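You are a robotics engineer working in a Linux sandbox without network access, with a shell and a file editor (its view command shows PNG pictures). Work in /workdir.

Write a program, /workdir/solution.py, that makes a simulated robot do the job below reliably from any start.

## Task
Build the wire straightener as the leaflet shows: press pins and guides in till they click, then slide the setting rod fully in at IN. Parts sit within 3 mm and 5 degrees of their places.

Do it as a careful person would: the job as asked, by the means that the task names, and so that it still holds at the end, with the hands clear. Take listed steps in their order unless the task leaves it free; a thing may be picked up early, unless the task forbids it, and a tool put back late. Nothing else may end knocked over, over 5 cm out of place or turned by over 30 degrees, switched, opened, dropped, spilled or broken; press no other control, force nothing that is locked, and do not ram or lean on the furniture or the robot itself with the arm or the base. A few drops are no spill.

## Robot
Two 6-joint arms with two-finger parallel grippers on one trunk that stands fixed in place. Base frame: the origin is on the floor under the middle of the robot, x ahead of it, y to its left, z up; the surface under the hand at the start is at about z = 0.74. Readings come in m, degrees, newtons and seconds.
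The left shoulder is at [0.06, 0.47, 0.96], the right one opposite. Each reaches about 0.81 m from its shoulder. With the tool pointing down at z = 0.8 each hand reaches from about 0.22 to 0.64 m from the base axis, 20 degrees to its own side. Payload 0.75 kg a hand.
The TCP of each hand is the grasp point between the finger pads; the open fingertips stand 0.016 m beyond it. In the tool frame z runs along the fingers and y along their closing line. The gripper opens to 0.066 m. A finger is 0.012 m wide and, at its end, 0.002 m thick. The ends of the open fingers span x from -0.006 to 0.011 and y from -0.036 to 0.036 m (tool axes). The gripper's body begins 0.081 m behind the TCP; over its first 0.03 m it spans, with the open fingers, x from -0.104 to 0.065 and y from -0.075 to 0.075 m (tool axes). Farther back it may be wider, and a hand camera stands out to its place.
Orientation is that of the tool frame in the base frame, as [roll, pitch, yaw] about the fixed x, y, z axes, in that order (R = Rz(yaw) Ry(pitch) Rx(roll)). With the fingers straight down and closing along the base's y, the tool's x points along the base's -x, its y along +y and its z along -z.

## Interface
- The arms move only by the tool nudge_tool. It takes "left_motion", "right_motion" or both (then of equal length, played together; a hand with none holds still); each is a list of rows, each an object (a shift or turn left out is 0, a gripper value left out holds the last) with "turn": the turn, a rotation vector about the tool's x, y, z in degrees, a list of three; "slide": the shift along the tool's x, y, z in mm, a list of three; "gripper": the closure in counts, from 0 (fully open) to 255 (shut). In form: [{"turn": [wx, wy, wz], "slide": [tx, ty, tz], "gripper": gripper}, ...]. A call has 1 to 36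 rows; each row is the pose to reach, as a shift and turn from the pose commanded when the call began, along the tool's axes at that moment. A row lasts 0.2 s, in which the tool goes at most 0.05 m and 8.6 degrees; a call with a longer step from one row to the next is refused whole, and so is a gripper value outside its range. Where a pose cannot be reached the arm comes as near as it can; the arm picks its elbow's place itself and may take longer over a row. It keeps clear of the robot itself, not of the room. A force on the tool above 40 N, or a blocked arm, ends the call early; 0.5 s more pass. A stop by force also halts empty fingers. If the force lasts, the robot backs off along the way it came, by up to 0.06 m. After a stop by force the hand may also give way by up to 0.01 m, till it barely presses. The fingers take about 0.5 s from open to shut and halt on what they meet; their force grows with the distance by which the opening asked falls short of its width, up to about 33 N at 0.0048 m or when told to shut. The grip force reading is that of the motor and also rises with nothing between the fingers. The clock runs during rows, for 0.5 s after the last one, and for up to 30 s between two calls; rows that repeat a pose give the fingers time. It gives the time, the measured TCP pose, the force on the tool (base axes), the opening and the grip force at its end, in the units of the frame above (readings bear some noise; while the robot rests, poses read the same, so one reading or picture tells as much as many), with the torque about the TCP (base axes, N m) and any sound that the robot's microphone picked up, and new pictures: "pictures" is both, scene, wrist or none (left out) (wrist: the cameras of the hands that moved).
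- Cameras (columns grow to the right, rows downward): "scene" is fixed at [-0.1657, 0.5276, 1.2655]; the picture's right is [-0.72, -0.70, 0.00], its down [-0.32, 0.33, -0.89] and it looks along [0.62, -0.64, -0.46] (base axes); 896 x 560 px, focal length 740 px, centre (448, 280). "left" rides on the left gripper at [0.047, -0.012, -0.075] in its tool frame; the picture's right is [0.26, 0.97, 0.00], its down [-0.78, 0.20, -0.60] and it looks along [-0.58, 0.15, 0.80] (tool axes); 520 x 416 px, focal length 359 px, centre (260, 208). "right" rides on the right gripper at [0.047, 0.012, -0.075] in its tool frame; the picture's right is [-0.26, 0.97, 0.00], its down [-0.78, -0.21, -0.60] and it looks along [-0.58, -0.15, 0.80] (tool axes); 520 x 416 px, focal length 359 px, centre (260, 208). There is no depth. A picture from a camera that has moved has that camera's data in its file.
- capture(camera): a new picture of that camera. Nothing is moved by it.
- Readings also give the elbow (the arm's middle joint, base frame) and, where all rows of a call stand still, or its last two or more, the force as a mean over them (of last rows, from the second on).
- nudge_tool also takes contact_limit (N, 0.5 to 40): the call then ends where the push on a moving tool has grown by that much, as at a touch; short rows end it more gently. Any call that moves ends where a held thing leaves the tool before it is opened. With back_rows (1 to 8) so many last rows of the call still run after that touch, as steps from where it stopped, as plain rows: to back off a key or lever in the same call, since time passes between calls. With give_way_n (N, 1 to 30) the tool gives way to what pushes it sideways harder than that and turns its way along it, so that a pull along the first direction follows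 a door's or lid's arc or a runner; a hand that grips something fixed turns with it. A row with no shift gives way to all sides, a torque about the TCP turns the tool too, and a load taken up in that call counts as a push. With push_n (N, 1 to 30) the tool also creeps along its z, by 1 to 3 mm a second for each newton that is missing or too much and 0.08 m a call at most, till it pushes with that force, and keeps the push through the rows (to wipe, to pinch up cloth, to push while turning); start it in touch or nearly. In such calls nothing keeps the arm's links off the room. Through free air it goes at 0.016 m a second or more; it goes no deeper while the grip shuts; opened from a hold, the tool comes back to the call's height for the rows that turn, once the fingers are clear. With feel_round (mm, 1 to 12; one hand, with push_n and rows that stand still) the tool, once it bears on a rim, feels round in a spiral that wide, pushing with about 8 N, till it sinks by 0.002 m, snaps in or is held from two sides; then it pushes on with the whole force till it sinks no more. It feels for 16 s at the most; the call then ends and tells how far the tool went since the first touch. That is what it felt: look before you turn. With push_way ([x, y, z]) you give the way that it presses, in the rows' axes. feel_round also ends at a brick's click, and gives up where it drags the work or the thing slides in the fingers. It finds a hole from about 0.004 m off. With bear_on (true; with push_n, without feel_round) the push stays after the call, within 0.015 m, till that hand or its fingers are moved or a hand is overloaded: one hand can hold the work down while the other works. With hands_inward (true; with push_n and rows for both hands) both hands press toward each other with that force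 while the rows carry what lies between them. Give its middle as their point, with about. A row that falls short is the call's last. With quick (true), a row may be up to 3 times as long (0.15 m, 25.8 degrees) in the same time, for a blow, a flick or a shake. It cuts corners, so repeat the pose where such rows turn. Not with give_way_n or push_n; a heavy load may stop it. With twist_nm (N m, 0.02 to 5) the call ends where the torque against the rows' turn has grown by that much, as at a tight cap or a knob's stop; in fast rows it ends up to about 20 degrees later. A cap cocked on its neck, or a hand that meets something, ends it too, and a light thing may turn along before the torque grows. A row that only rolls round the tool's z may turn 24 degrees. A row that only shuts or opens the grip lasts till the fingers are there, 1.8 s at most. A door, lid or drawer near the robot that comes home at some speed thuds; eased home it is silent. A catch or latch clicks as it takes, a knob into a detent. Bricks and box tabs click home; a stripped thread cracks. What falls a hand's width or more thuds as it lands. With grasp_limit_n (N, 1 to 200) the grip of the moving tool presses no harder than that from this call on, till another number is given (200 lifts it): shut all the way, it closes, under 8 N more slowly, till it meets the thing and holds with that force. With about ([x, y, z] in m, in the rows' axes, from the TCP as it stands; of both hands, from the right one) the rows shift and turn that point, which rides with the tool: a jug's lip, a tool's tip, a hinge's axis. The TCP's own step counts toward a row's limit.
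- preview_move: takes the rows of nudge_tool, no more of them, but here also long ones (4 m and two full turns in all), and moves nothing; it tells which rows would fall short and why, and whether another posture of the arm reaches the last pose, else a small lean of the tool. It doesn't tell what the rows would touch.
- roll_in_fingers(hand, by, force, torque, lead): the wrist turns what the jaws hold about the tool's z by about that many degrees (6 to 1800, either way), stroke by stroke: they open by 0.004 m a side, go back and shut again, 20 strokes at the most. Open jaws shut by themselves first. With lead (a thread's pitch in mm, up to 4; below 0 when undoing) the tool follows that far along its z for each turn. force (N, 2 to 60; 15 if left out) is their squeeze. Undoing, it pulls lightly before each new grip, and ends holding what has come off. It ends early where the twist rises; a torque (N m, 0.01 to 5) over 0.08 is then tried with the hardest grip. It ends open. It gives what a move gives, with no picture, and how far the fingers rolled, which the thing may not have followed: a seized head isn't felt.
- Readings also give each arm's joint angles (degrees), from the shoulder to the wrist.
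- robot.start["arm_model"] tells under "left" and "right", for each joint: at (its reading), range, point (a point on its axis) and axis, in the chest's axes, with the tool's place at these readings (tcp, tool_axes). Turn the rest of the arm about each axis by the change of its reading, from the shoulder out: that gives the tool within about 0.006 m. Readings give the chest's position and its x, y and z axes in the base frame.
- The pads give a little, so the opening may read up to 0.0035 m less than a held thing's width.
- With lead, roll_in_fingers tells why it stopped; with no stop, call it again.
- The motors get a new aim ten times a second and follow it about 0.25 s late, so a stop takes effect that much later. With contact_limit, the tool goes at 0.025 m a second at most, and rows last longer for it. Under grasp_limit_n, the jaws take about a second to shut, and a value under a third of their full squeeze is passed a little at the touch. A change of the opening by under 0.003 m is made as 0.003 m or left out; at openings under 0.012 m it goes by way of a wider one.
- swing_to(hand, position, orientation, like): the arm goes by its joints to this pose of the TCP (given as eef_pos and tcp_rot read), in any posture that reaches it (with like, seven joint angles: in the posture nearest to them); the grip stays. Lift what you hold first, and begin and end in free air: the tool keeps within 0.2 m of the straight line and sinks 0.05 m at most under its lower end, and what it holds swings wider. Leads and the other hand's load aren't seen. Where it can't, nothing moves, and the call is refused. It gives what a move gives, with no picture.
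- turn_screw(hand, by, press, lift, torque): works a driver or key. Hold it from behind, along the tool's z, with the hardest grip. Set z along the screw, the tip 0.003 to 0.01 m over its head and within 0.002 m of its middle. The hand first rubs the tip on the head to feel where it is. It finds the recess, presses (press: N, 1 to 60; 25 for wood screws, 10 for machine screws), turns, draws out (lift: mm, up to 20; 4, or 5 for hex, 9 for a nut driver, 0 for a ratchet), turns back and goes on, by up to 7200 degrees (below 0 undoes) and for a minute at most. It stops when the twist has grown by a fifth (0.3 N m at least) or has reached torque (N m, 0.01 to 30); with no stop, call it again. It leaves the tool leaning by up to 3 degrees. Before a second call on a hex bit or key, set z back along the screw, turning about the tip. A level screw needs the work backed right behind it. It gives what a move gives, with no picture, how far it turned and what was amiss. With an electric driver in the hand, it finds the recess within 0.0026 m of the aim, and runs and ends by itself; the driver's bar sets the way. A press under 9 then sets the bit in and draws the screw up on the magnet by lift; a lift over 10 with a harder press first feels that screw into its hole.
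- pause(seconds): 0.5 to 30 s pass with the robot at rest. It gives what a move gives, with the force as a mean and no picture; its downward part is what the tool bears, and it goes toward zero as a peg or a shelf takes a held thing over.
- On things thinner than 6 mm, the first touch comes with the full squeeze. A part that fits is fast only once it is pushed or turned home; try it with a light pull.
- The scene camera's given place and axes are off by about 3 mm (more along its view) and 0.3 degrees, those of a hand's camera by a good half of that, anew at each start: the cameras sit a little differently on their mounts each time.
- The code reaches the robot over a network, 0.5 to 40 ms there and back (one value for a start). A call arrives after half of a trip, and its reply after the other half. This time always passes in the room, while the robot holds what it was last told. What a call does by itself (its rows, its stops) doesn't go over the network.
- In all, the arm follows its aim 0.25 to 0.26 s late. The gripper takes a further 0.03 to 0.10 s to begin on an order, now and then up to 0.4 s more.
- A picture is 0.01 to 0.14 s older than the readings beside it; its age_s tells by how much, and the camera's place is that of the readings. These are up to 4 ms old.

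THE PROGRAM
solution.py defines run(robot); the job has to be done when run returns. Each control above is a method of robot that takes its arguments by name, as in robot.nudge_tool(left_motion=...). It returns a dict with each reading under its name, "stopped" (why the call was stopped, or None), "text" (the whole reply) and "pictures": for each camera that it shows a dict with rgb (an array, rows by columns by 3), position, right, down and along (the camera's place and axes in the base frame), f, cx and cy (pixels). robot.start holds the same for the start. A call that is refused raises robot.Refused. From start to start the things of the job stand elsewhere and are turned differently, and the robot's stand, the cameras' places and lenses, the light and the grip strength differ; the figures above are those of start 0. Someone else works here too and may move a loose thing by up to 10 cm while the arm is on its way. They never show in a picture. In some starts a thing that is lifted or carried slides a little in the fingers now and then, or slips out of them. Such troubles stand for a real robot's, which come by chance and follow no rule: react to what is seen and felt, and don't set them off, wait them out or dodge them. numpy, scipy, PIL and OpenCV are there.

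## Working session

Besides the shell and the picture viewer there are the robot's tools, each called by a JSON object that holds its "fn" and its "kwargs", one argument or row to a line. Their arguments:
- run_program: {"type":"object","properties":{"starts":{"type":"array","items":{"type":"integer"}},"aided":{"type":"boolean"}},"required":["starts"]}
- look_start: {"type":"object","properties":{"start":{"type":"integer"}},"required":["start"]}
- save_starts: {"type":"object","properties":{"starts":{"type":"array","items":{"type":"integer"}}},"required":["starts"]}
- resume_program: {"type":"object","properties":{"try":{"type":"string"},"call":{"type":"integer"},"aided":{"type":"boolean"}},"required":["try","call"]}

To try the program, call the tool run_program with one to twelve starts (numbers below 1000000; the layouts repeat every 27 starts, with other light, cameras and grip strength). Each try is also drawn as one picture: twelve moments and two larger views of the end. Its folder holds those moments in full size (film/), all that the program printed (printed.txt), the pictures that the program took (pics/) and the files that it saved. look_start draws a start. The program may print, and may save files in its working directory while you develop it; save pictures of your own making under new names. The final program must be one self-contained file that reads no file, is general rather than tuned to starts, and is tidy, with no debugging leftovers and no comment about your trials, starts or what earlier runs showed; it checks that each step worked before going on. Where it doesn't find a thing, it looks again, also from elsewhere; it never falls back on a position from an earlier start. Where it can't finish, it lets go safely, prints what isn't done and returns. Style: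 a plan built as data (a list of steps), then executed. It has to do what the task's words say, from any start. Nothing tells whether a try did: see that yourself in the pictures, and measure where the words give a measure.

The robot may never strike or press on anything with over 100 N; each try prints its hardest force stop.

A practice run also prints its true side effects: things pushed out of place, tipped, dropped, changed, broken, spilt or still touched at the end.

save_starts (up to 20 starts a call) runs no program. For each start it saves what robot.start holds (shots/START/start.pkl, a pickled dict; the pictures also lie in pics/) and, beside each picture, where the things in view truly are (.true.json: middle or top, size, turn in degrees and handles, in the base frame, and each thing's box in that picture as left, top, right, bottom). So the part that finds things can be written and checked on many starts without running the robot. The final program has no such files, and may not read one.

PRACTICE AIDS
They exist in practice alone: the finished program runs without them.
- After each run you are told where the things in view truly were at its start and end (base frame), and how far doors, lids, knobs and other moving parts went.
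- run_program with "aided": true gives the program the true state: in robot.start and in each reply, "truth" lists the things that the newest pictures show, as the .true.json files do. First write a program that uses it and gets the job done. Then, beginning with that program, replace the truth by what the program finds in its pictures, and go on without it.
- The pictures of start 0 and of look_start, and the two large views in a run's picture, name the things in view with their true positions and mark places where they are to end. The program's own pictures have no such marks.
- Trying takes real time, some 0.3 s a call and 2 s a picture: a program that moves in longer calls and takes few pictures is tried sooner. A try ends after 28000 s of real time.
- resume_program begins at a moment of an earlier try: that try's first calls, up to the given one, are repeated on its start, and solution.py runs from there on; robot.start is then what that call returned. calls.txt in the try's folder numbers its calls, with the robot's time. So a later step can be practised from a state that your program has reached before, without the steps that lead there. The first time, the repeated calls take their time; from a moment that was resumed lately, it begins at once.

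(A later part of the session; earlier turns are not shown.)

```bash
cd /workdir; cat src/a_geometry.py src/b_arm.py
```

```text
"""Builds the wire straightener: bushes, rollers, axle pins, wire guides, setting rod.

The robot first calibrates its arms and cameras on the marks of the two kit trays and
maps the bench.  It then works through a list of steps.  Every step looks at its part,
plans a grip that suits both ends of the move (with a stop on the bench or a change of
hands where none does), measures the part in the fingers, sets it in and checks it.

Lengths are in mm and angles in degrees; poses are 4 x 4 matrices in the base frame.
"""
from dataclasses import dataclass, field
from functools import cached_property

import cv2
import numpy as np
from scipy.spatial import ConvexHull
from scipy.spatial.transform import Rotation

cv2.setNumThreads(1)

X, Y, Z = 0, 1, 2
UP = np.array([0.0, 0.0, 1.0])
BENCH = 740.0


class Setback(Exception):
    """A move did not go as planned; the step has to look again and start over."""


# ------------------------------------------------------------------ geometry

def turn(axis, angle):
    """Rotations about one coordinate axis."""
    angle = np.radians(angle)
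    pose = np.tile(np.eye(4), np.shape(angle) + (1, 1))
    i, j = (axis + 1) % 3, (axis + 2) % 3
    pose[..., i, i] = pose[..., j, j] = np.cos(angle)
    pose[..., j, i] = np.sin(angle)
    pose[..., i, j] = -np.sin(angle)
    return pose


def shift(x=0.0, y=0.0, z=0.0):
    """Translations."""
    offset = np.stack(np.broadcast_arrays(x, y, z), -1)
    pose = np.tile(np.eye(4), offset.shape[:-1] + (1, 1))
    pose[..., :3, 3] = offset
    return pose


def twist(motion):
    """Poses from a shift and a rotation vector, six numbers each."""
    motion = np.asarray(motion, float)
    pose = shift(motion[..., 0], motion[..., 1], motion[..., 2])
    turns = Rotation.from_rotvec(motion[..., 3:].reshape(-1, 3), degrees=True)
    pose[..., :3, :3] = turns.as_matrix().reshape(motion.shape[:-1] + (3, 3))
    return pose


def untwist(pose):
    """The six numbers of poses."""
    turns = Rotation.from_matrix(pose[..., :3, :3].reshape(-1, 3, 3)).as_rotvec(degrees=True)
    return np.concatenate([pose[..., :3, 3], turns.reshape(pose.shape[:-2] + (3,))], -1)


def invert(pose):
    result = np.zeros_like(pose)
    result[..., :3, :3] = np.swapaxes(pose[..., :3, :3], -1, -2)
    result[..., :3, 3:] = -result[..., :3, :3] @ pose[..., :3, 3:]
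    result[..., 3, 3] = 1.0
    return result


def carry(pose, points):
    """Points of a frame, seen from outside it."""
    return points @ np.swapaxes(pose[..., :3, :3], -1, -2) + pose[..., None, :3, 3]


def place_of(pose):
    return pose[..., :3, 3]


def moved(pose, offset):
    """Poses shifted along the base axes."""
    offset = np.asarray(offset, float)
    return shift(offset[..., 0], offset[..., 1], offset[..., 2]) @ pose


def flat_pose(x, y, z, yaw):
    return shift(x, y, z) @ turn(Z, yaw)


def heading(vector):
    return np.degrees(np.arctan2(vector[..., 1], vector[..., 0]))


def length(vector):
    return np.linalg.norm(vector, axis=-1)


def unit(vector):
    return vector / (length(vector)[..., None] + 1e-12)


def angle_between(a, b):
    return np.degrees(np.arccos(np.clip((unit(a) * unit(b)).sum(-1), -1, 1)))


def wrapped(angle):
    return (angle + 180.0) % 360.0 - 180.0


def combinations(*ranges):
    """Every combination of the values, as one flat array per range."""
    return [grid.ravel() for grid in np.meshgrid(*ranges, indexing="ij")]


class Solid:
    """A convex body, for tests of clearance and of sight."""

    def __init__(self, corners, planes=None):
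        self.corners = np.asarray(corners, float)
        if planes is None:
            planes = np.unique(ConvexHull(self.corners).equations.round(5), axis=0)
        self.planes = planes
        self.centre = self.corners.mean(0)
        self.radius = length(self.corners - self.centre).max()

    def at(self, pose):
        return Solid(carry(pose, self.corners), self.planes @ invert(pose))

    def distance(self, points):
        """How far points lie outside; never more than the true distance."""
        return (points @ self.planes[:, :3].T + self.planes[:, 3]).max(-1)

    def hides(self, eye, points, grow=0.0):
        """Which points the body hides from the eye."""
        start = points @ self.planes[:, :3].T + self.planes[:, 3] - grow
        rate = (eye - points) @ self.planes[:, :3].T
        crossing = -start / np.where(abs(rate) < 1e-9, 1e-9, rate)
        enter = np.where(rate < -1e-9, crossing, 0.0).max(-1)
        leave = np.where(rate < -1e-9, 1.0, crossing).min(-1)
        return np.maximum(enter, 0.0) < np.minimum(leave, 1.0)


def box(xs, ys, zs):
    return Solid(np.stack(combinations(xs, ys, zs), -1))


def drum(radius, zs, sides=16):
    angle, z = combinations(np.arange(sides) * 2 * np.pi / sides, zs)
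    return Solid(np.stack([radius * np.cos(angle), radius * np.sin(angle), z], -1))


def solve(residuals, spread, start=None, tolerance=0.5, rounds=4):
    """Robust least squares about zero with the given prior spreads.

    `residuals` maps rows of unknowns to rows of residuals in pixels.
    Returns the unknowns, their covariance and the last residuals.
    """
    spread = np.asarray(spread, float)
    x = np.zeros(len(spread)) if start is None else np.array(start, float)
    probes = np.vstack([np.zeros(len(x)), 0.01 * np.eye(len(x))])
    for _ in range(rounds):
        values = residuals(x + probes)
        now, slopes = values[0], (values[1:] - values[0]) / 0.01
        weights = 1.0 / (tolerance ** 2 + now ** 2)
        information = (slopes * weights) @ slopes.T + np.diag(spread ** -2)
        step = np.linalg.solve(information, slopes @ (weights * now) + x / spread ** 2)
        x -= step
    return x, np.linalg.inv(information), now - step @ slopes


# ------------------------------------------------------------------ the arms

OPEN = 66.0
JOINT_RANGE = np.array([[-60, 110], [-60, 68], [24, 150], [-125, 125], [14, 118], [-170, 170]])
ERROR_SPREAD = np.array([0.6, 0.8, 0.8, 2.5, 2.5, 2.5,       # joint zeros
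                         5.0, 5.0, 5.0, 0.5, 0.5, 0.5,       # the arm's foot
                         1.2, 1.2, 1.0, 0.25, 0.25, 0.25])   # the camera's mount
BENCH_MIDDLE = shift(480.0, 0.0, BENCH)

# Sections of a finger from its tip back: z, lowest and highest x, inner and outer y.
FINGER = np.array([[16, -2, 8.5, 0, 2.5], [0, -7, 11.5, 0.5, 9], [-35, -22, 19, 2.5, 25],
                   [-50, -31, 28, 3, 29], [-76, -31, 28, 3, 29]])
FINGER_PIECES = [[Solid([[x, side * y, z] for z, x0, x1, y0, y1 in sections
                         for x in (x0, x1) for y in (y0, y1)])
                  for sections in (FINGER[:3], FINGER[2:])] for side in (1, -1)]


def read_pose(reply, hand):
    pose = shift(*(1000.0 * np.array(reply[hand + "_eef_pos"])))
    pose[:3, :3] = Rotation.from_euler("xyz", reply[hand + "_tcp_rot"], degrees=True).as_matrix()
    return pose


def given_camera(picture):
    pose = shift(*(1000.0 * np.array(picture["position"])))
    axes = np.stack([picture["right"], picture["down"], picture["along"]], -1)
    pose[:3, :3] = Rotation.from_matrix(axes).as_matrix()
    return pose


def lattice(xs, ys, zs):
    return np.stack(combinations(xs, ys, zs), -1).astype(float)


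class Arm:
    """Kinematics and shape of one arm, with the errors that calibration finds."""

    def __init__(self, hand, start):
        self.hand = hand
        self.sign = 1 if hand == "right" else -1
        model = start["arm_model"][hand]
        points = 1000.0 * np.array(model["point"])
        self.shoulder = points[1] + 1000.0 * np.array(start["chest position"])
        upper = points[3] - points[1]
        self.upper = length(upper)
        self.crook = angle_between(upper, UP) - model["at"][1]
        self.fore = length(points[5] - points[3])
        self.reach = length(1000.0 * np.array(model["tcp"]) - points[5])
        self.mount = invert(read_pose(start, hand)) @ given_camera(start["pictures"][hand])
        self.errors = np.zeros(18)
        near, far = sorted([-2 * self.sign, 30 * self.sign])
        self.body = [box((-35, 26), (-76, 76), (-112, -74)),
                     Solid([[x, y, z] for y in (near, far) for x, z in
                            ((20, -82), (20, -90), (51, -71), (65, -84), (50, -98))]),
                     Solid([[x, y, z] for y in (-25, 25) for x, z in
                            ((-35, -105), (-35, -130), (-94, -87), (-110, -116), (-70, -137))]),
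                     box((-42, 25), (-25, 25), (-200, -112))]
        self.body_points = np.vstack([lattice((-35, 26), np.linspace(-76, 76, 11), (-74, -112)),
                                      lattice((-94, -65), (-25, -8, 8, 25), (-87,)),
                                      lattice((51,), np.linspace(near, far, 3), (-71,)),
                                      *[solid.corners for solid in self.body[1:]]])
        self.joints = np.zeros(6)
        self.command = np.zeros(6)
        self.opening = OPEN

    def frames(self, q):
        """Frames of the upper arm, the forearm and the tool for joint angles."""
        waist = shift(*self.shoulder) @ turn(Z, self.sign * q[..., 0])
        upper = waist @ turn(Y, q[..., 1] + self.crook)
        fore = upper @ shift(z=self.upper) @ turn(Y, q[..., 2] - self.crook)
        wrist = fore @ shift(z=self.fore) @ turn(Z, self.sign * q[..., 3]) @ turn(Y, q[..., 4])
        return upper, fore, wrist @ turn(Z, self.sign * q[..., 5]) @ shift(z=self.reach)

    def nominal(self, q):
        """The tool pose that the robot reads at these joint angles."""
        return self.frames(q)[2]

    def nominal_joints(self, pose):
        """Joint angles for poses as the robot reads them; NaN where out of reach."""
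        wrist = place_of(pose) - self.reach * pose[..., :3, Z] - self.shoulder
        cosine = ((wrist ** 2).sum(-1) - self.upper ** 2 - self.fore ** 2) / (2 * self.upper * self.fore)
        bend = np.arccos(np.where(abs(cosine) <= 1, cosine, np.nan))
        lean = np.degrees(np.arctan2(length(wrist[..., :2]), wrist[..., 2])
                          - np.arctan2(self.fore * np.sin(bend), self.upper + self.fore * cosine))
        bend = np.degrees(bend)
        rest = invert(turn(Z, heading(wrist)) @ turn(Y, lean + bend)) @ pose
        return np.stack([self.sign * heading(wrist), lean - self.crook, bend + self.crook,
                         self.sign * heading(rest[..., :3, Z]),
                         np.degrees(np.arccos(np.clip(rest[..., 2, 2], -1, 1))),
                         self.sign * np.degrees(np.arctan2(rest[..., 2, 1], -rest[..., 2, 0]))], -1)

    @staticmethod
    def foot(errors):
        return BENCH_MIDDLE @ twist(errors[..., 6:12]) @ invert(BENCH_MIDDLE)

    def tool(self, q=None, errors=None):
        """Where the tool truly is at these readings."""
        q = self.joints if q is None else q
        errors = self.errors if errors is None else errors
        return self.foot(errors) @ self.nominal(q + errors[..., :6])

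    def camera(self, q=None, errors=None):
        errors = self.errors if errors is None else errors
        return self.tool(q, errors) @ self.lens(errors)

    def lens(self, errors=None):
        """The camera's pose in the tool frame."""
        return self.mount @ twist((self.errors if errors is None else errors)[..., 12:])

    def joints_for(self, pose):
        """Readings at which the tool truly has these poses."""
        return self.nominal_joints(invert(self.foot(self.errors)) @ pose) - self.errors[:6]

    @staticmethod
    def leeway(q):
        """Degrees left to the nearest end of the working range; negative beyond it."""
        room = np.minimum(q - JOINT_RANGE[:, 0], JOINT_RANGE[:, 1] - q).min(-1)
        return np.nan_to_num(room, nan=-99.0)

    def jacobian(self, q):
        """Tool motion (mm and degrees, base axes) per degree of each joint."""
        poses = self.tool(q + 0.01 * np.vstack([np.zeros(6), np.eye(6)]))
        turns = untwist(poses[1:] @ invert(poses[0]))[:, 3:]
        return np.hstack([place_of(poses[1:]) - place_of(poses[0]), turns]).T / 0.01

    @staticmethod
    def finger_points(opening):
        """Points on the edges of both fingers, in the tool frame."""
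        zs = np.array([16, 12, 8, 4, 0, -6, -13, -22, -35, -50, -62])
        x0, x1, y0, y1 = (np.interp(-zs, -FINGER[:, 0], FINGER[:, k]) for k in range(1, 5))
        return np.vstack([np.stack([x, side * (opening / 2 + y), zs], -1) for side in (1, -1)
                          for x, y in ((x0, y0), (x1, y0), (x0, y1), (x1, y1), ((x0 + x1) / 2, y1))])

    def fingers(self, opening):
        """The fingers as solids in the tool frame."""
        return [piece.at(shift(y=side * opening / 2))
                for side, pieces in zip((1, -1), FINGER_PIECES) for piece in pieces]

    def link_points(self, q):
        """Points along the middle of the arm's links."""
        upper, fore, _ = self.frames(q + self.errors[:6])
        steps = np.linspace(0.2, 1.0, 5)[:, None] * UP
        return np.concatenate([carry(upper, steps * self.upper), carry(fore, steps * self.fore)], -2)

    def solids(self, q=None):
        """The whole arm as solids in the base frame."""
        q = self.joints if q is None else q
        upper, fore, _ = self.frames(q + self.errors[:6])
        tool = self.tool(q)
        return ([solid.at(tool) for solid in self.fingers(self.opening) + self.body]
                + [LINK.at(upper), LINK.at(fore)])


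LINK = box((-45, 45), (-45, 45), (-30, 335))
```

```bash
cd /workdir; cat src/c_view.py src/d_calib.py
```

```text
# ------------------------------------------------------------------ pictures

def sample(image, pixels):
    """Bilinear samples of an image; zero outside it."""
    flat = pixels.reshape(-1, 2).astype(np.float32)
    count = len(flat)
    flat = np.vstack([flat, np.zeros((-count % 1024 or 1024, 2), np.float32)])
    values = cv2.remap(image, flat.reshape(-1, 1024, 2), None, cv2.INTER_LINEAR)
    return values.reshape(len(flat), -1)[:count].reshape(pixels.shape[:-1] + image.shape[2:])


def blur(image, sigma):
    return cv2.GaussianBlur(image, (0, 0), sigma)


class View:
    """One picture with its camera and with what stood in its way."""

    def __init__(self, picture, pose, arm=None):
        self.rgb = np.ascontiguousarray(picture["rgb"])
        self.focal = float(picture["f"])
        self.centre = np.array([picture["cx"], picture["cy"]]) - 0.5
        self.size = np.array(self.rgb.shape[1::-1])
        self.pose = pose
        self.arm = arm
        self.joints = None if arm is None else arm.joints.copy()
        self.blockers = []

    @property
    def eye(self):
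        return place_of(self.pose)

    def project(self, points, pose=None):
        local = carry(invert(self.pose if pose is None else pose), points)
        return local[..., :2] / np.maximum(local[..., 2:], 1.0) * self.focal + self.centre

    def shows(self, points, others=(), border=3):
        """Which points lie in the picture with nothing in front of them."""
        pixels = self.project(points)
        seen = ((pixels > border) & (pixels < self.size - 1 - border)).all(-1)
        if not seen.any():
            return seen
        middle = points[seen].mean(0)
        extent = length(points[seen] - middle).max()
        ray = self.eye - middle
        for solids, grow in ((self.blockers, 0.7), (others, -0.3)):
            for solid in solids:
                along = np.clip((solid.centre - middle) @ ray / (ray @ ray), 0, 1)
                if length(solid.centre - middle - along * ray) < solid.radius + extent + 1:
                    seen[seen] = ~solid.hides(self.eye, points[seen], grow)
        return seen

    def normals(self, points, tangents, pose=None):
        """Pixels of edge points and the directions across the edge there."""
        pixels = self.project(points, pose)
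        along = unit(self.project(points + 0.1 * tangents, pose) - pixels)
        return pixels, np.stack([along[..., 1], -along[..., 0]], -1)

    @cached_property
    def marks(self):
        """How much each pixel looks like a thin white line on blue."""
        smooth = blur(self.rgb.astype(np.float32), 0.8)
        ground = cv2.morphologyEx(smooth, cv2.MORPH_OPEN, np.ones((7, 7), np.uint8))
        blue = (ground[..., 2] + 5) > 1.15 * (ground[..., 0] + 5)
        return np.minimum(np.log((smooth[..., 0] + 8) / (ground[..., 0] + 8)), 0.8) * blue

    def forget(self):
        """Frees the images derived from the picture."""
        for name in ("marks", "tones", "grain", "hues"):
            self.__dict__.pop(name, None)


def crest(profiles, offsets):
    """Place and height of the highest crest in each profile; height zero where there is none."""
    inner = profiles[:, 1:-1]
    crests = np.where((inner >= profiles[:, :-2]) & (inner > profiles[:, 2:]), inner, 0.0)
    best = crests.argmax(1)
    rows = np.arange(len(profiles))
    before, top, after = (profiles[rows, best + k] for k in range(3))
    between = 0.5 * (before - after) / np.minimum(before - 2 * top + after, -1e-9)
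    return offsets[best + 1] + np.clip(between, -1, 1) * (offsets[1] - offsets[0]), crests[rows, best]


def circle(x, y, z, radius, count):
    """Points and tangents of a level circle."""
    angle = (np.arange(count) + 0.5) * 2 * np.pi / count
    cos, sin, zero = np.cos(angle), np.sin(angle), np.zeros(count)
    return np.stack([x + radius * cos, y + radius * sin, z + zero, -sin, cos, zero], -1)


def line(a, b, count):
    """Points and tangents of a straight edge, clear of its ends."""
    a, b = np.array(a, float), np.array(b, float)
    points = a + (np.arange(count)[:, None] + 0.7) / (count + 0.4) * (b - a)
    return np.hstack([points, np.tile(unit(b - a), (count, 1))])


def rectangle(x, y, z, half_x, half_y, step):
    corners = [(x + i * half_x, y + j * half_y, z) for i, j in ((1, 1), (-1, 1), (-1, -1), (1, -1))]
    return np.vstack([line(a, b, max(2, round(length(np.subtract(a, b)) / step)))
                      for a, b in zip(corners, corners[1:] + corners[:1])])


def posed(pose, edges):
    """Points and tangents of edges, carried by a pose."""
    return carry(pose, edges[:, :3]), edges[:, 3:6] @ np.swapaxes(pose[..., :3, :3], -1, -2)


# ------------------------------------------------------------------ calibration

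TRAY_TOP = BENCH + 16.0
TRAY_SIZES = ((150.0, 66.0), (124.0, 66.0))
PIN_SOCKETS = [(62.0 * i, 33.0 * j) for i, j in ((0.5, 1), (-0.5, 1), (-1.5, 1), (-0.5, -1), (-1.5, -1))]
TRAY_MARKS = (
    np.vstack([circle(60 * i, 33 * j, 0, 19.23 if (i % 2 == 0) == (j > 0) else 10.18, 24)
               for i in range(-2, 3) for j in (-1, 1)]),
    np.vstack([circle(x, y, 0, 13.2, 24) for x, y in PIN_SOCKETS]
              + [rectangle(62 * i, 33 * j, 0, 11.3, 8.25, 4) for i, j in ((1.5, 1), (0.5, -1))]))


def find_trays(views):
    """Places (x, y, yaw) of the two kit trays from their marks, or None."""
    step = 2.0
    xs, ys = np.arange(100.0, 850.0, step), np.arange(-700.0, 700.0, step)
    plane = lattice(xs, ys, [TRAY_TOP])
    lines = np.max([sample(view.marks, view.project(plane)) for view in views], 0)
    lines = blur(np.minimum(lines, 0.4).reshape(len(xs), len(ys)), 1.0)
    lines -= blur(lines, 4.0)
    places = []
    for marks in TRAY_MARKS:
        best, place = 0.0, None
        for yaw in np.arange(-45.0, 45.1, 1.5):
            stencil = np.zeros((171, 171), np.float32)
            cells = np.rint(carry(turn(Z, yaw), marks[:, :3])[:, :2] / step).astype(int) + 85
            stencil[cells[:, 0], cells[:, 1]] = 1.0 / len(cells)
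            match = cv2.filter2D(lines, -1, stencil, borderType=cv2.BORDER_CONSTANT)
            i, j = np.unravel_index(match.argmax(), match.shape)
            if match[i, j] > best:
                best, place = match[i, j], (xs[i], ys[j], yaw)
        if best < 0.02:
            return None
        places.append(place)
    return np.array(places)


class Calibration:
    """Fits joint zeros, arm feet, camera mounts and tray places to sightings of the marks."""

    SPREAD = np.concatenate([ERROR_SPREAD, ERROR_SPREAD, [3, 3, 3, 0.3, 0.3, 0.3], [4, 4, 2] * 2])

    def __init__(self, arms, scene_pose, trays):
        self.arms, self.given_scene, self.rough_trays = arms, scene_pose, trays
        self.values = np.zeros(len(self.SPREAD))
        self.covariance = np.diag(self.SPREAD ** 2.0)
        self.sightings = {}

    def tray_poses(self, values=None):
        values = self.values if values is None else values
        places = self.rough_trays + values[..., 42:].reshape(values.shape[:-1] + (2, 3))
        return flat_pose(places[..., 0], places[..., 1], TRAY_TOP, places[..., 2])

    def scene_pose(self, values=None):
        return self.given_scene @ twist((self.values if values is None else values)[..., 36:42])

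    def camera(self, view, values):
        if view.arm is None:
            return self.scene_pose(values)
        first = 18 * self.arms.index(view.arm)
        return view.arm.camera(view.joints, values[..., first:first + 18])

    def mark_points(self, values):
        trays = self.tray_poses(values)
        pairs = [posed(trays[..., k, :, :], marks) for k, marks in enumerate(TRAY_MARKS)]
        return tuple(np.concatenate(arrays, -2) for arrays in zip(*pairs))

    def sight(self, view, values, reach):
        """The marks found within `reach` pixels of where these values put them."""
        pixels, normals = view.normals(*self.mark_points(values), self.camera(view, values))
        offsets = np.arange(-reach, reach + 0.1, 0.5)
        profiles = sample(view.marks, pixels[:, None] + offsets[:, None] * normals[:, None])
        offset, height = crest(cv2.GaussianBlur(profiles, (7, 1), 1.5), offsets)
        found = height > 0.15
        return found, (pixels + offset[:, None] * normals)[found], normals[found]

    def misfit(self, sightings, values):
        points = self.mark_points(values)[0]
        return np.concatenate([
            ((view.project(points[..., found, :], self.camera(view, values)) - pixels) * normals).sum(-1)
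            for view, (found, pixels, normals) in sightings.items()], -1)

    def add(self, view):
        """Finds the marks in a new picture, within what is still uncertain, and refits."""
        root = 2.0 * np.linalg.cholesky(self.covariance)
        draws = np.random.default_rng(0).normal(size=(1500, len(self.values))) * 0.6
        draws[:300] *= np.linspace(0, 1, 300)[:, None]
        guesses = self.values + draws @ root.T
        points = self.mark_points(self.values)[0][::2]
        scores = sample(blur(view.marks, 3.0), view.project(points, self.camera(view, guesses))).sum(1)
        best, sighting = 40, None
        for draw in draws[np.argsort(-scores)[:4]]:
            for reach in (10, 6, 3, 2.5):
                seen = {view: self.sight(view, self.values + root @ draw, reach)}
                draw, _, misfit = solve(lambda rows: self.misfit(seen, self.values + rows @ root.T),
                                        np.ones(len(draw)), draw, reach / 5, 2)
            if (abs(misfit) < 0.5).sum() > best:
                best, sighting = (abs(misfit) < 0.5).sum(), seen
                start = self.values + root @ draw
        if sighting is not None:
            self.sightings.update(sighting)
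            self.refit(start, 2)
        return sighting is not None

    def refit(self, start, rounds):
        self.values, self.covariance, misfit = solve(
            lambda rows: self.misfit(self.sightings, rows), self.SPREAD, start, 0.5, rounds)
        for k, arm in enumerate(self.arms):
            arm.errors = self.values[18 * k:18 * k + 18]
        return misfit

    def polish(self, views):
        """Sights all pictures anew with the fitted values and gives them their true poses."""
        self.sightings = {view: self.sight(view, self.values, 2.5) for view in views}
        misfit = self.refit(self.values, 4)
        for view in views:
            view.pose = self.camera(view, self.values)
        return np.median(abs(misfit))
```

```bash
cd /workdir; cat dev/rig.py dev/t1.py dev/build.py dev/an4.py dev/an2.py; cat solution.py; ls shots/0 shots/0/pics; cat shots/0/pics/*scene.true.json | head -60
```

```text
from kin import *
import pickle,time,cv2
CC=pickle.load(open('/workdir/dbg/C.pkl','rb'))
def true_pose(C,h,r):
    p,R=pose(r,h); q=ik(h,p,R,joints(r,h)[4]<0); p,R=fk(h,q+C[h]['dq']); return C[h]['Eb']@p+C[h]['tb'],C[h]['Eb']@R
def true_c(C,h,r):
    p,R=true_pose(C,h,r); return p+R@C[h]['mp'],R@C[h]['mR'],358.8,np.array([259.5,207.5])
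BIAS=rad([0,1.0,.35,0,.1,0])
class Rig:
    def __init__(s,robot):
        s.r=robot; s.last=robot.start; s.log=[]; s.qc={}
        s.n=min(CC,key=lambda k:np.linalg.norm(np.subtract(CC[k]['key'],robot.start['left_eef_pos']))); s.C=CC[s.n]
    def q(s,h): return ik(h,*pose(s.last,h),joints(s.last,h)[4]<0)
    def pose(s,h): return true_pose(s.C,h,s.last)
    def ik(s,h,p,R):
        c=s.C[h]; q=ik(h,c['Eb'].T@(p-c['tb']),c['Eb'].T@R); return None if q is None else q-c['dq']
    def note(s,tag,r):
        s.last=r; s.log.append((tag,{k:v.copy() for k,v in s.qc.items()},r)); return r
    def swing(s,h,p,R):
        q=s.ik(h,np.array(p),R)-BIAS; p,R=fk(h,q); s.qc[h]=q
        return s.note('swing',s.r.swing_to(hand=h,position=list(p),orientation=Rot.from_matrix(R).as_euler('xyz',degrees=True).tolist()))
    def play(s,h,Q,tag='',g=None,pic='none',**kw):
        for k in range(0,len(Q),36):
            p0,R0=fk(h,s.qc[h]); rows=[]
            for q in Q[k:k+36]:
                p,R=fk(h,q); rows.append({'slide':(R0.T@(p-p0)*1000).tolist(),'turn':Rot.from_matrix(R0.T@R).as_rotvec(degrees=True).tolist()})
                if g is not None: rows[-1]['gripper']=int(g)
            s.qc[h]=q.copy()
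            r=s.note(tag,s.r.nudge_tool(**{h+'_motion':rows},pictures=pic if k+36>=len(Q) else 'none',**kw))
        return r
    def goq(s,h,qc,n=1,hold=0,**kw):
        a=s.qc[h]
        while True:
            Q=[a+(qc-a)*i/n for i in range(n+1)]; P=[fk(h,q) for q in Q]
            if all(np.linalg.norm(P[i+1][0]-P[i][0])<0.045 and Rot.from_matrix(P[i][1].T@P[i+1][1]).magnitude()<rad(8.2) for i in range(n)): break
            n+=1
        return s.play(h,Q[1:]+[qc]*hold,**kw)
    def go(s,h,p,R,**kw):
        q=s.ik(h,np.array(p),R); d=q-s.q(h)
        return s.goq(h,q-BIAS+np.clip(d/rad(.3),-1,1)*rad([.15,.8,.35,.25,.3,.3]),**kw)
    def save(s): pickle.dump((s.n,s.log),open('log.pkl','wb'))
BODY=np.array([[x,y,-.081] for x in(-.11,.075) for y in(-.075,.075)])
from lib import *
import pickle,time
np.set_printoptions(linewidth=200,suppress=True,precision=2)
for s in list(range(29))+[54]:
    t=time.time(); st=pickle.load(open(f'/workdir/shots/{s}/start.pkl','rb'))
    arms=[Arm(h,st) for h in('left','right')]
    p=st['pictures']['scene']; v=View(p,given_camera(p)); tr=find_trays([v])
    if tr is None: print(s,None); continue
    c=Calibration(arms,v.pose,tr); ok=[c.add(v)]; vs=[v]
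    for a in arms:
        a.joints=a.nominal_joints(read_pose(st,a.hand)); w=View(st['pictures'][a.hand],a.camera(),a); ok.append(c.add(w)); vs.append(w)
    print(s,tr.ravel(),[int(c.sightings[w][0].sum()) if w in c.sightings else 0 for w in vs],'%.2f'%c.polish(vs),'%.1fs'%(time.time()-t))
import glob,sys
def source(skip=()):
    return ''.join(open(f).read() for f in sorted(glob.glob('/workdir/src/*.py')) if not any(s in f for s in skip)).rstrip()+'\n'
if __name__=='__main__':
    open('/workdir/dev/lib.py','w').write(source())
from an2 import *
def plane(rgb,c,o,u,v,ur,vr,s,g=10,gam=1):
    U,V=np.meshgrid(np.arange(ur[0],ur[1],1/s),np.arange(vr[0],vr[1],1/s))
    uv=proj(c,o+U[...,None]*1e-3*np.array(u)+V[...,None]*1e-3*np.array(v)).astype('f4')
    im=cv2.remap(rgb,uv[...,0],uv[...,1],cv2.INTER_CUBIC); im=(255*(im/255.)**gam).astype('u1')
    ov=im.copy()
    for a in range(-200,200,g):
        x=int(round((a-ur[0])*s)); y=int(round((a-vr[0])*s)); col=(255,0,0) if a==0 else (0,200,255)
        cv2.line(ov,(x,0),(x,9999),col); cv2.line(ov,(0,y),(9999,y),col)
        if a%(2*g)==0: cv2.putText(im,str(a),(x+1,10),0,.35,(255,0,255)); cv2.putText(im,str(a),(0,y-1),0,.35,(255,0,255))
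    return cv2.addWeighted(im,.75,ov,.25,0)
if __name__=='__main__':
    n,L=pickle.load(open(f'runs/007_start21/log.pkl','rb')); ims=[]
    G={tag[1]:r for tag,qc,r in L if tag and tag[0]=='grip'}
    for roll,ax,off in((0,0,[0,.033,0]),(0,0,[0,0,0]),(90,1,[0,0,0])):
        r=G[roll]; c=true_c(CC[n],'left',r); p,R=true_pose(CC[n],'right',r); print(R.T@(c[0]-p))
        ims.append(plane(r['pictures']['left']['rgb'],c,p+R@off,R[:,ax],R[:,2],(-120,90),(-230,30),3,gam=.5))
    cv2.imwrite('dbg/a.png',grid(ims,3))
from rig import *
from cal0 import proj
def crop(rgb,uv,r,s):
    M=np.array([[s,0,(r-uv[0])*s],[0,s,(r-uv[1])*s]]); return cv2.warpAffine(rgb,M,(int(2*r*s),)*2,flags=cv2.INTER_CUBIC)
def grid(ims,n):
    ims=list(ims)+[ims[0]*0]*(-len(ims)%n); return np.vstack([np.hstack(ims[i:i+n]) for i in range(0,len(ims),n)])[...,::-1]
if __name__=='__main__':
  for s in(21,6):
    n,L=pickle.load(open(f'runs/007_start{s}/log.pkl','rb')); ims=[]
    for i,(tag,qc,r) in enumerate(L):
        if tag and tag[0]=='part':
            c=true_c(CC[n],tag[1],r); im=crop(r['pictures'][tag[1]]['rgb'],proj(c,tag[2]),70,1.6)[::-1,::-1].copy(); cv2.putText(im,str(i),(2,14),0,.5,(255,0,255)); ims.append(im)
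    cv2.imwrite(f'dbg/p{s}.png',grid(ims,9))
import sys; sys.path.insert(0,'/workdir/dev')
from rig import *
def run(robot):
    a=Rig(robot); rng=np.random.default_rng(1)
    a.swing('left',[.36,.3,.98],D(-20,0)); a.swing('right',[.36,-.3,.98],D(20,0))
    T={21:{'left':[(.498,.045,.762),(.49,.072,.762),(.473,.207,.766),(.445,.098,.748),(.358,.292,.747),(.344,.075,.77),(.344,.04,.76)],'right':[(.485,-.285,.746),(.58,-.09,.746),(.309,-.286,.75),(.40,-.09,.75),(.332,-.162,.77),(.344,-.08,.77),(.508,-.085,.762)]},
       6:{'left':[(.54,.095,.762),(.54,.124,.762),(.503,.181,.763),(.542,.33,.748),(.394,.13,.77)],'right':[(.605,-.156,.769),(.605,-.156,.769),(.555,-.242,.762),(.336,-.14,.749),(.54,-.034,.762),(.394,-.03,.77)]}}[a.n]
    for h in T:
        for i,t in enumerate(T[h]):
            t=np.array(t); az=deg(np.arctan2(*(t-SH[h])[1::-1])); got=[]
            for k in range(3000):
                R=D(az+rng.uniform(-90,90),rng.uniform(-35,45),rng.uniform(-60,60))
                p=t-R@(np.array([-.012,0,.045])); q=a.ik(h,p,R)
                if not inlim(q,.08) or q[2]<rad(25) or abs(q[4])<.3 or abs(q[5])>2.2 or abs(q[3])>1.5: continue
                B=p+BODY@R.T; F=p+np.array([[0,.036,.016],[0,-.036,.016]])@R.T
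                if B[:,2].min()<.805 or B[:,0].max()>.68 or F[:,2].min()<max(t[2]+.014,.775): continue
                got.append((p,R,R@a.C[h]['mR'][:,2]))
            if not got: continue
            sel=[min(got,key=lambda g:g[2][2])]
            for k in range(2): sel.append(max(got,key=lambda g:min(np.linalg.norm(g[2]-s[2]) for s in sel)))
            for p,R,_ in sel:
                p0,R0=a.pose(h); a.go(h,p0+[0,0,.05],R0); a.go(h,p+[0,0,.05],R); a.go(h,p,R,n=3,hold=2,pic='wrist',tag=('part',h,t))
        p0,R0=a.pose(h); a.go(h,p0+[0,0,.05],R0); a.go(h,[.36,-.3*SG[h],.98],D(20*SG[h],0))
    a.go('left',[.33,.12,.93],D(-90,50)); 
    for roll in(0,-45,-90,45,90):
        a.go('right',[.34,-.10,.90],D(0,0,roll),hold=2); a.note(('grip',roll),{**a.last,**robot.capture(camera='left')})
    a.go('right',[.36,-.3,.98],D(20,0)); a.go('left',[.55,.1,.95],D(-20,40))
    for g in(0,60,100,140,170,200,230,255):
        r=a.play('left',[a.qc['left']]*3,g=g,pic='wrist',tag=('open',g)); print(g,r['left_gripper_width'],r['left_finger_force'])
    a.save()
shots/0:
pics
start.pkl

shots/0/pics:
000_left.json
000_left.png
000_left.true.json
000_right.json
000_right.png
000_right.true.json
000_scene.json
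000_scene.png
000_scene.true.json
{"time_s": 0.0, "things": [{"name": "orange straightener bed", "centre": [0.548, -0.02, 0.751], "size": [0.18, 0.072, 0.022], "yaw": -1.0, "tilt": 0, "foot_top_z": [0.74, 0.762], "box": [296, 280, 416, 356]}, {"name": "long bronze bush", "centre": [0.346, -0.147, 0.75], "size": [0.016, 0.016, 0.02], "yaw": 4.0, "tilt": 0, "foot_top_z": [0.74, 0.76], "box": [519, 327, 532, 345]}, {"name": "white grooved roller", "centre": [0.316, 0.092, 0.747], "size": [0.034, 0.034, 0.015], "yaw": -154.0, "tilt": 0, "foot_top_z": [0.74, 0.755], "box": [394, 415, 425, 445]}, {"name": "long bronze bush", "centre": [0.566, 0.197, 0.766], "size": [0.016, 0.016, 0.02], "yaw": -163.0, "tilt": 0, "foot_top_z": [0.756, 0.776], "box": [195, 354, 211, 375]}, {"name": "white grooved roller", "centre": [0.384, 0.281, 0.747], "size": [0.034, 0.034, 0.015], "yaw": -119.0, "tilt": 0, "foot_top_z": [0.74, 0.755], "box": [204, 469, 241, 504]}, {"name": "long bronze bush", "centre": [0.54, 0.111, 0.75], "size": [0.016, 0.016, 0.02], "yaw": -98.0, "tilt": 0, "foot_top_z": [0.74, 0.76], "box": [270, 346, 284, 363]}, {"name": "white grooved roller", "centre": [0.378, 0.198, 0.763], "size": [0.034, 0.034, 0.015], "yaw": 83.0, "tilt": 0, "foot_top_z": [0.756, 0.771], "box": [277, 422, 311, 453]}, {"name": "long bronze bush", "centre": [0.359, 0.097, 0.748], "size": [0.016, 0.016, 0.02], "yaw": -2.0, "tilt": 90, "foot_top_z": [0.739, 0.757], "box": [369, 404, 391, 424]}, {"name": "white grooved roller", "centre": [0.584, 0.088, 0.747], "size": [0.034, 0.034, 0.015], "yaw": 86.0, "tilt": 0, "foot_top_z": [0.74, 0.755], "box": [259, 327, 287, 349]}, {"name": "long bronze bush", "centre": [0.573, -0.092, 0.75], "size": [0.016, 0.016, 0.02], "yaw": 128.0, "tilt": 0, "foot_top_z": [0.74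, 0.76], "box": [376, 285, 387, 302]}, {"name": "white grooved roller", "centre": [0.518, 0.213, 0.763], "size": [0.034, 0.034, 0.015], "yaw": -71.0, "tilt": 0, "foot_top_z": [0.756, 0.771], "box": [196, 374, 228, 402]}, {"name": "red-handled setting rod", "centre": [0.404, -0.005, 0.77], "size": [0.013, 0.013, 0.208], "yaw": -177.0, "tilt": 90, "foot_top_z": [0.762, 0.778], "box": [352, 316, 471, 389]}, {"name": "steel axle pin", "centre": [0.335, -0.104, 0.749], "size": [0.022, 0.022, 0.04], "yaw": -87.0, "tilt": 79, "foot_top_z": [0.734, 0.763], "box": [495, 346, 523, 365]}, {"name": "steel axle pin", "centre": [0.308, -0.212, 0.749], "size": [0.022, 0.022, 0.04], "yaw": -178.0, "tilt": 79, "foot_top_z": [0.734, 0.763], "box": [561, 315, 592, 340]}, {"name": "steel axle pin", "centre": [0.45, -0.164, 0.764], "size": [0.022, 0.022, 0.04], "yaw": 50.0, "tilt": 0, "foot_top_z": [0.744, 0.784], "box": [469, 280, 485, 303]}, {"name": "steel axle pin", "centre": [0.418, -0.311, 0.749], "size": [0.022, 0.022, 0.04], "yaw": 28.0, "tilt": 79, "foot_top_z": [0.734, 0.763], "box": [543, 271, 571, 286]}]}
```

View /workdir/start0/pics/000_scene.png

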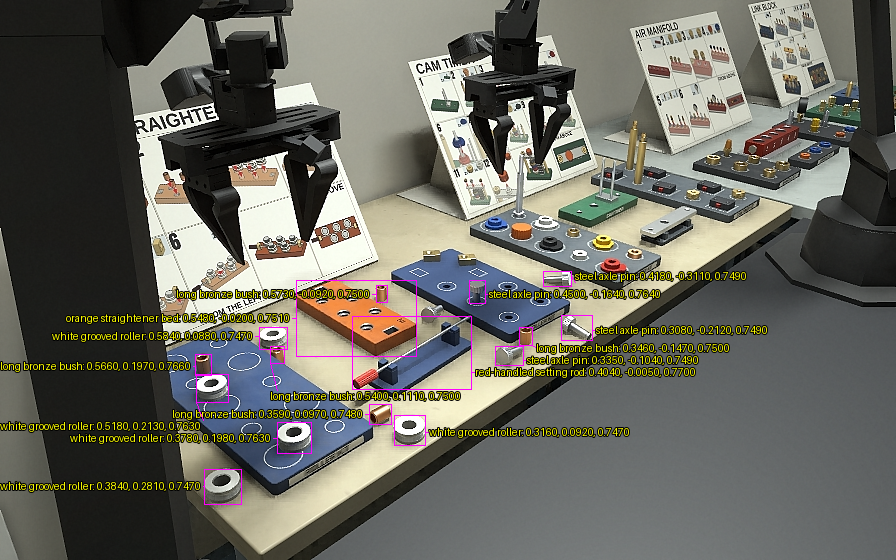

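View /workdir/dbg/p21.png

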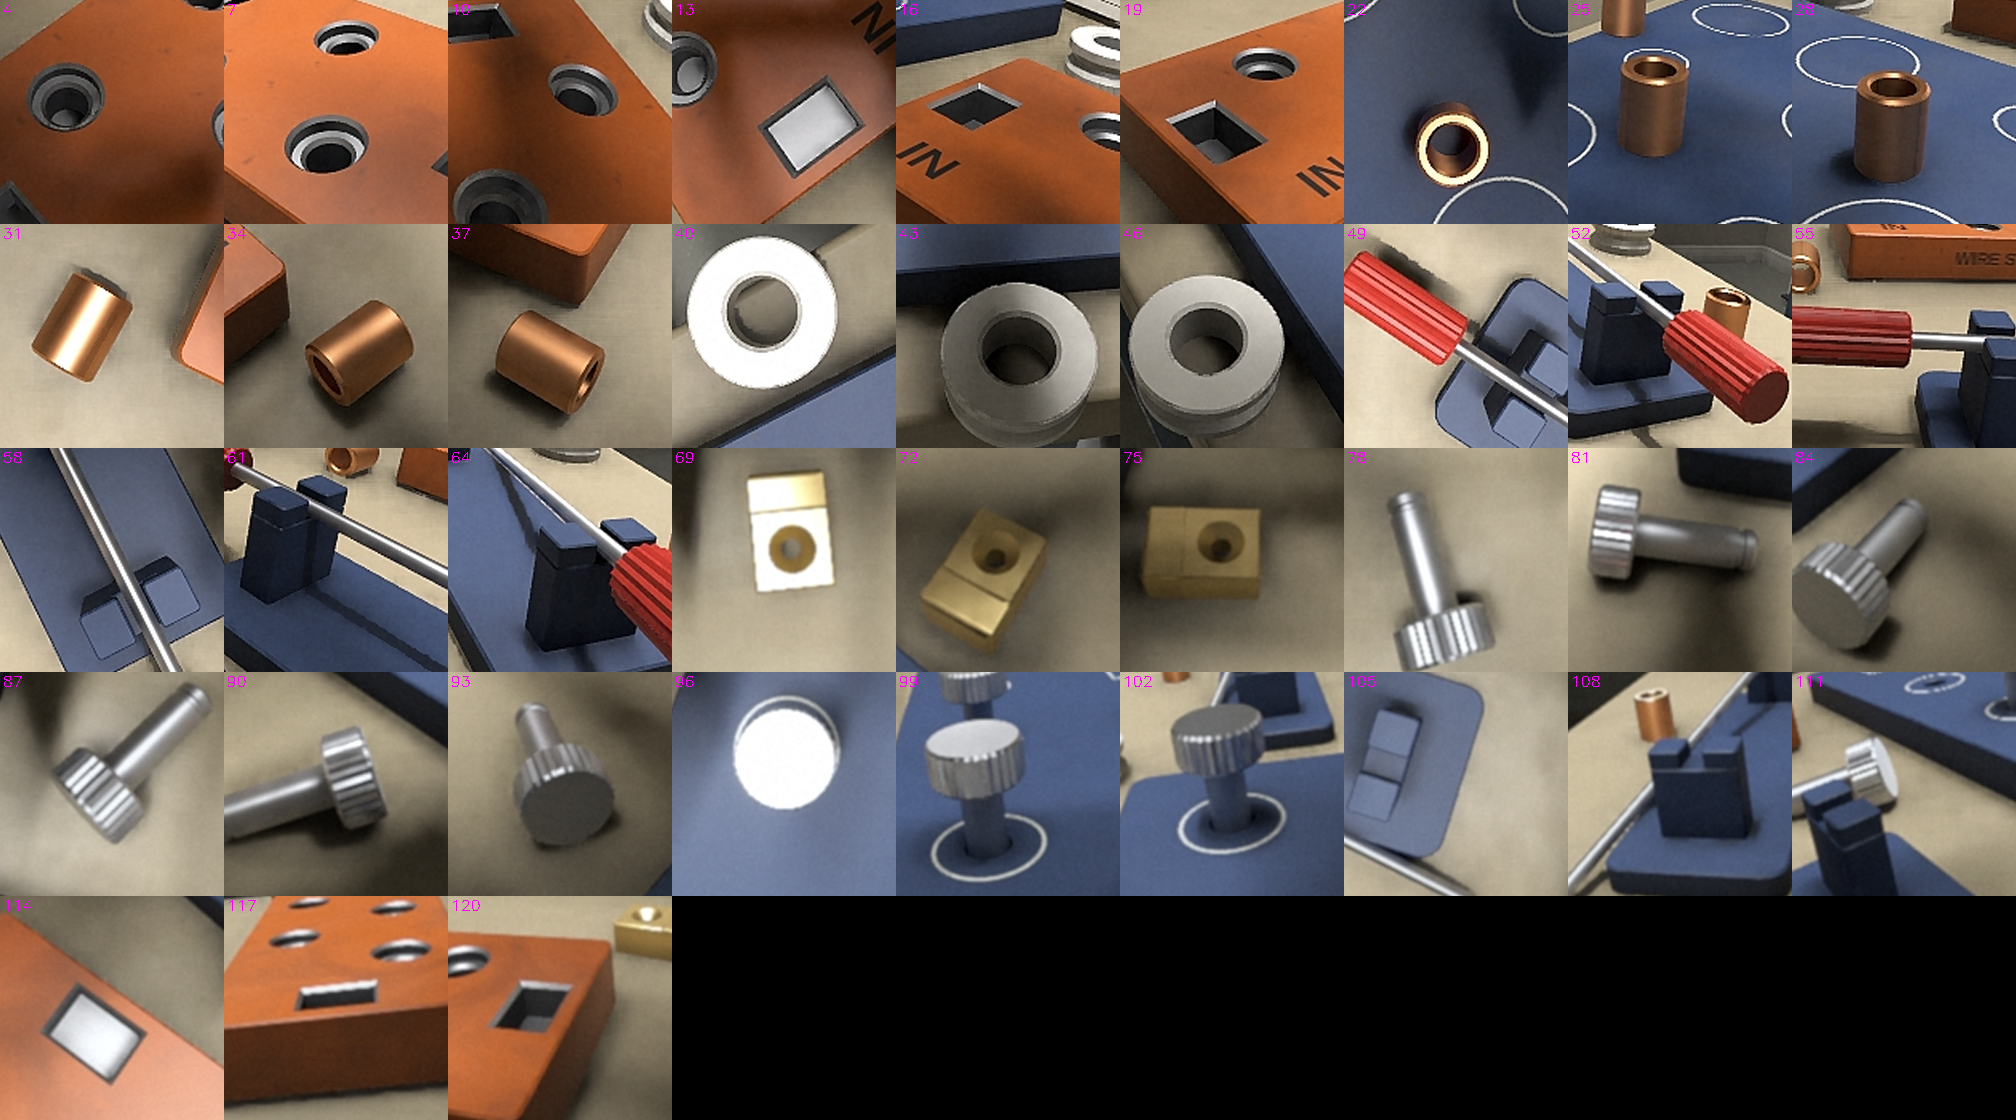

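```bash
cd /workdir; cat > dev/tab.py <<'E'
import json,glob,pickle,numpy as np
from collections import Counter
for s in range(27):
    T={}
    for f in glob.glob(f'/workdir/shots/{s}/pics/*.true.json'):
        for t in json.load(open(f))['things']: T[(t['name'],tuple(t['centre']))]=t
    T=list(T.values())
    bed=[t for t in T if 'bed' in t['name']]; rod=[t for t in T if 'rod' in t['name']]
    def tl(k): return ' '.join('%d'%t['tilt'] for t in T if k in t['name'])
    print(s,[(t['centre'][:2],t['yaw']) for t in bed],[t['centre'][:2] for t in rod],'| bush',tl('bush'),'| roll',tl('roller'),'| pin',tl('pin'),'| g',tl('guide'))
E
python3 dev/tab.py
```

```text
0 [([0.548, -0.02], -1.0)] [[0.404, -0.005]] | bush 0 0 0 90 0 | roll 0 0 0 0 0 | pin 79 79 0 79 | g 
1 [([0.543, -0.054], -172.0)] [[0.396, -0.05]] | bush 0 0 0 0 0 | roll 0 0 0 0 0 | pin 79 79 0 79 | g 
2 [([0.49, -0.055], -90.0)] [[0.351, -0.052]] | bush 0 0 0 0 0 | roll 0 0 0 30 0 | pin 79 79 0 79 | g 
3 [([0.54, 0.045], -90.0)] [[0.408, 0.04]] | bush 0 0 0 0 | roll 0 0 0 0 0 | pin 79 79 0 79 0 | g 
4 [([0.551, -0.079], 26.0)] [[0.394, -0.058]] | bush 0 0 0 0 0 | roll 42 0 0 40 0 | pin 79 79 0 79 | g 
5 [([0.58, -0.117], -102.0)] [[0.394, -0.107]] | bush 0 0 0 0 0 | roll 0 0 0 0 33 | pin 79 79 0 0 | g 
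6 [([0.54, 0.045], -90.0)] [[0.394, 0.043]] | bush 0 0 0 90 0 | roll 0 0 0 0 0 | pin 79 79 0 0 | g 
7 [([0.552, 0.145], -89.0)] [[0.382, 0.163]] | bush 0 0 0 0 90 | roll 0 0 90 0 90 | pin 79 79 0 79 | g 
8 [([0.522, 0.008], 107.0)] [[0.344, -0.007]] | bush 0 0 0 0 0 | roll 0 90 0 0 0 | pin 79 79 79 79 | g 
9 [([0.54, -0.005], -90.0)] [[0.394, -0.007]] | bush 0 0 0 0 0 | roll 0 0 0 0 0 | pin 79 79 79 0 | g 
10 [([0.587, 0.048], -117.0)] [[0.391, 0.041]] | bush 0 0 0 0 0 | roll 0 0 0 0 0 | pin 79 0 79 0 | g 
11 [([0.547, -0.04], -96.0)] [[0.394, -0.049]] | bush 0 0 0 0 0 | roll 0 0 0 0 0 | pin 0 79 0 79 | g 
12 [([0.54, 0.045], -90.0)] [[0.387, 0.036]] | bush 0 0 90 0 0 | roll 0 0 0 0 0 | pin 79 79 79 0 | g 
13 [([0.496, -0.001], -85.0)] [[0.344, -0.007]] | bush 0 0 0 0 0 | roll 0 0 0 0 90 | pin 0 79 0 79 | g 
14 [([0.566, -0.001], -89.0)] [[0.363, -0.008]] | bush 0 0 0 0 0 | roll 0 0 0 0 30 | pin 79 79 0 79 | g 
15 [([0.54, -0.055], -90.0)] [[0.394, -0.057]] | bush 0 0 90 0 0 | roll 0 0 0 0 0 | pin 0 79 79 79 | g 
16 [([0.542, -0.009], -62.0)] [[0.394, -0.007]] | bush 0 0 90 0 0 | roll 0 0 31 41 0 | pin 79 79 79 0 | g 
17 [([0.486, 0.145], 86.0)] [[0.37, 0.143]] | bush 0 90 0 0 0 | roll 0 0 0 0 0 | pin 79 79 0 79 | g 
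18 [([0.458, 0.014], -89.0)] [[0.344, -0.007]] | bush 0 0 0 0 0 | roll 42 0 0 0 0 | pin 0 79 0 79 | g 
19 [([0.539, 0.063], 168.0)] [[0.394, 0.043]] | bush 0 0 0 0 0 | roll 36 0 0 0 0 | pin 79 79 0 0 | g 
20 [([0.54, -0.155], -90.0)] [[0.387, -0.157]] | bush 0 0 0 0 0 | roll 0 0 0 0 0 | pin 79 79 0 79 | g 
21 [([0.498, -0.006], -82.0)] [[0.344, -0.007]] | bush 0 0 0 0 90 | roll 0 0 0 0 0 | pin 0 79 0 0 | g 
22 [([0.56, 0.004], -87.0)] [[0.394, -0.007]] | bush 0 0 0 0 0 | roll 0 0 30 0 31 | pin 79 79 0 79 | g 
23 [([0.54, -0.055], -90.0)] [[0.408, -0.061]] | bush 0 0 0 0 0 | roll 0 0 0 0 0 | pin 79 79 79 0 | g 
24 [([0.579, -0.013], -95.0)] [[0.394, -0.007]] | bush 0 0 0 90 0 | roll 0 0 0 0 0 | pin 79 0 0 79 | g 
25 [([0.551, 0.039], -80.0)] [[0.394, 0.043]] | bush 0 0 0 0 0 | roll 33 0 0 40 0 | pin 79 79 0 0 | g 
26 [([0.477, 0.057], -79.0)] [[0.343, 0.044]] | bush 0 0 0 0 | roll 0 0 0 0 0 | pin 0 79 0 79 0 | g 
```

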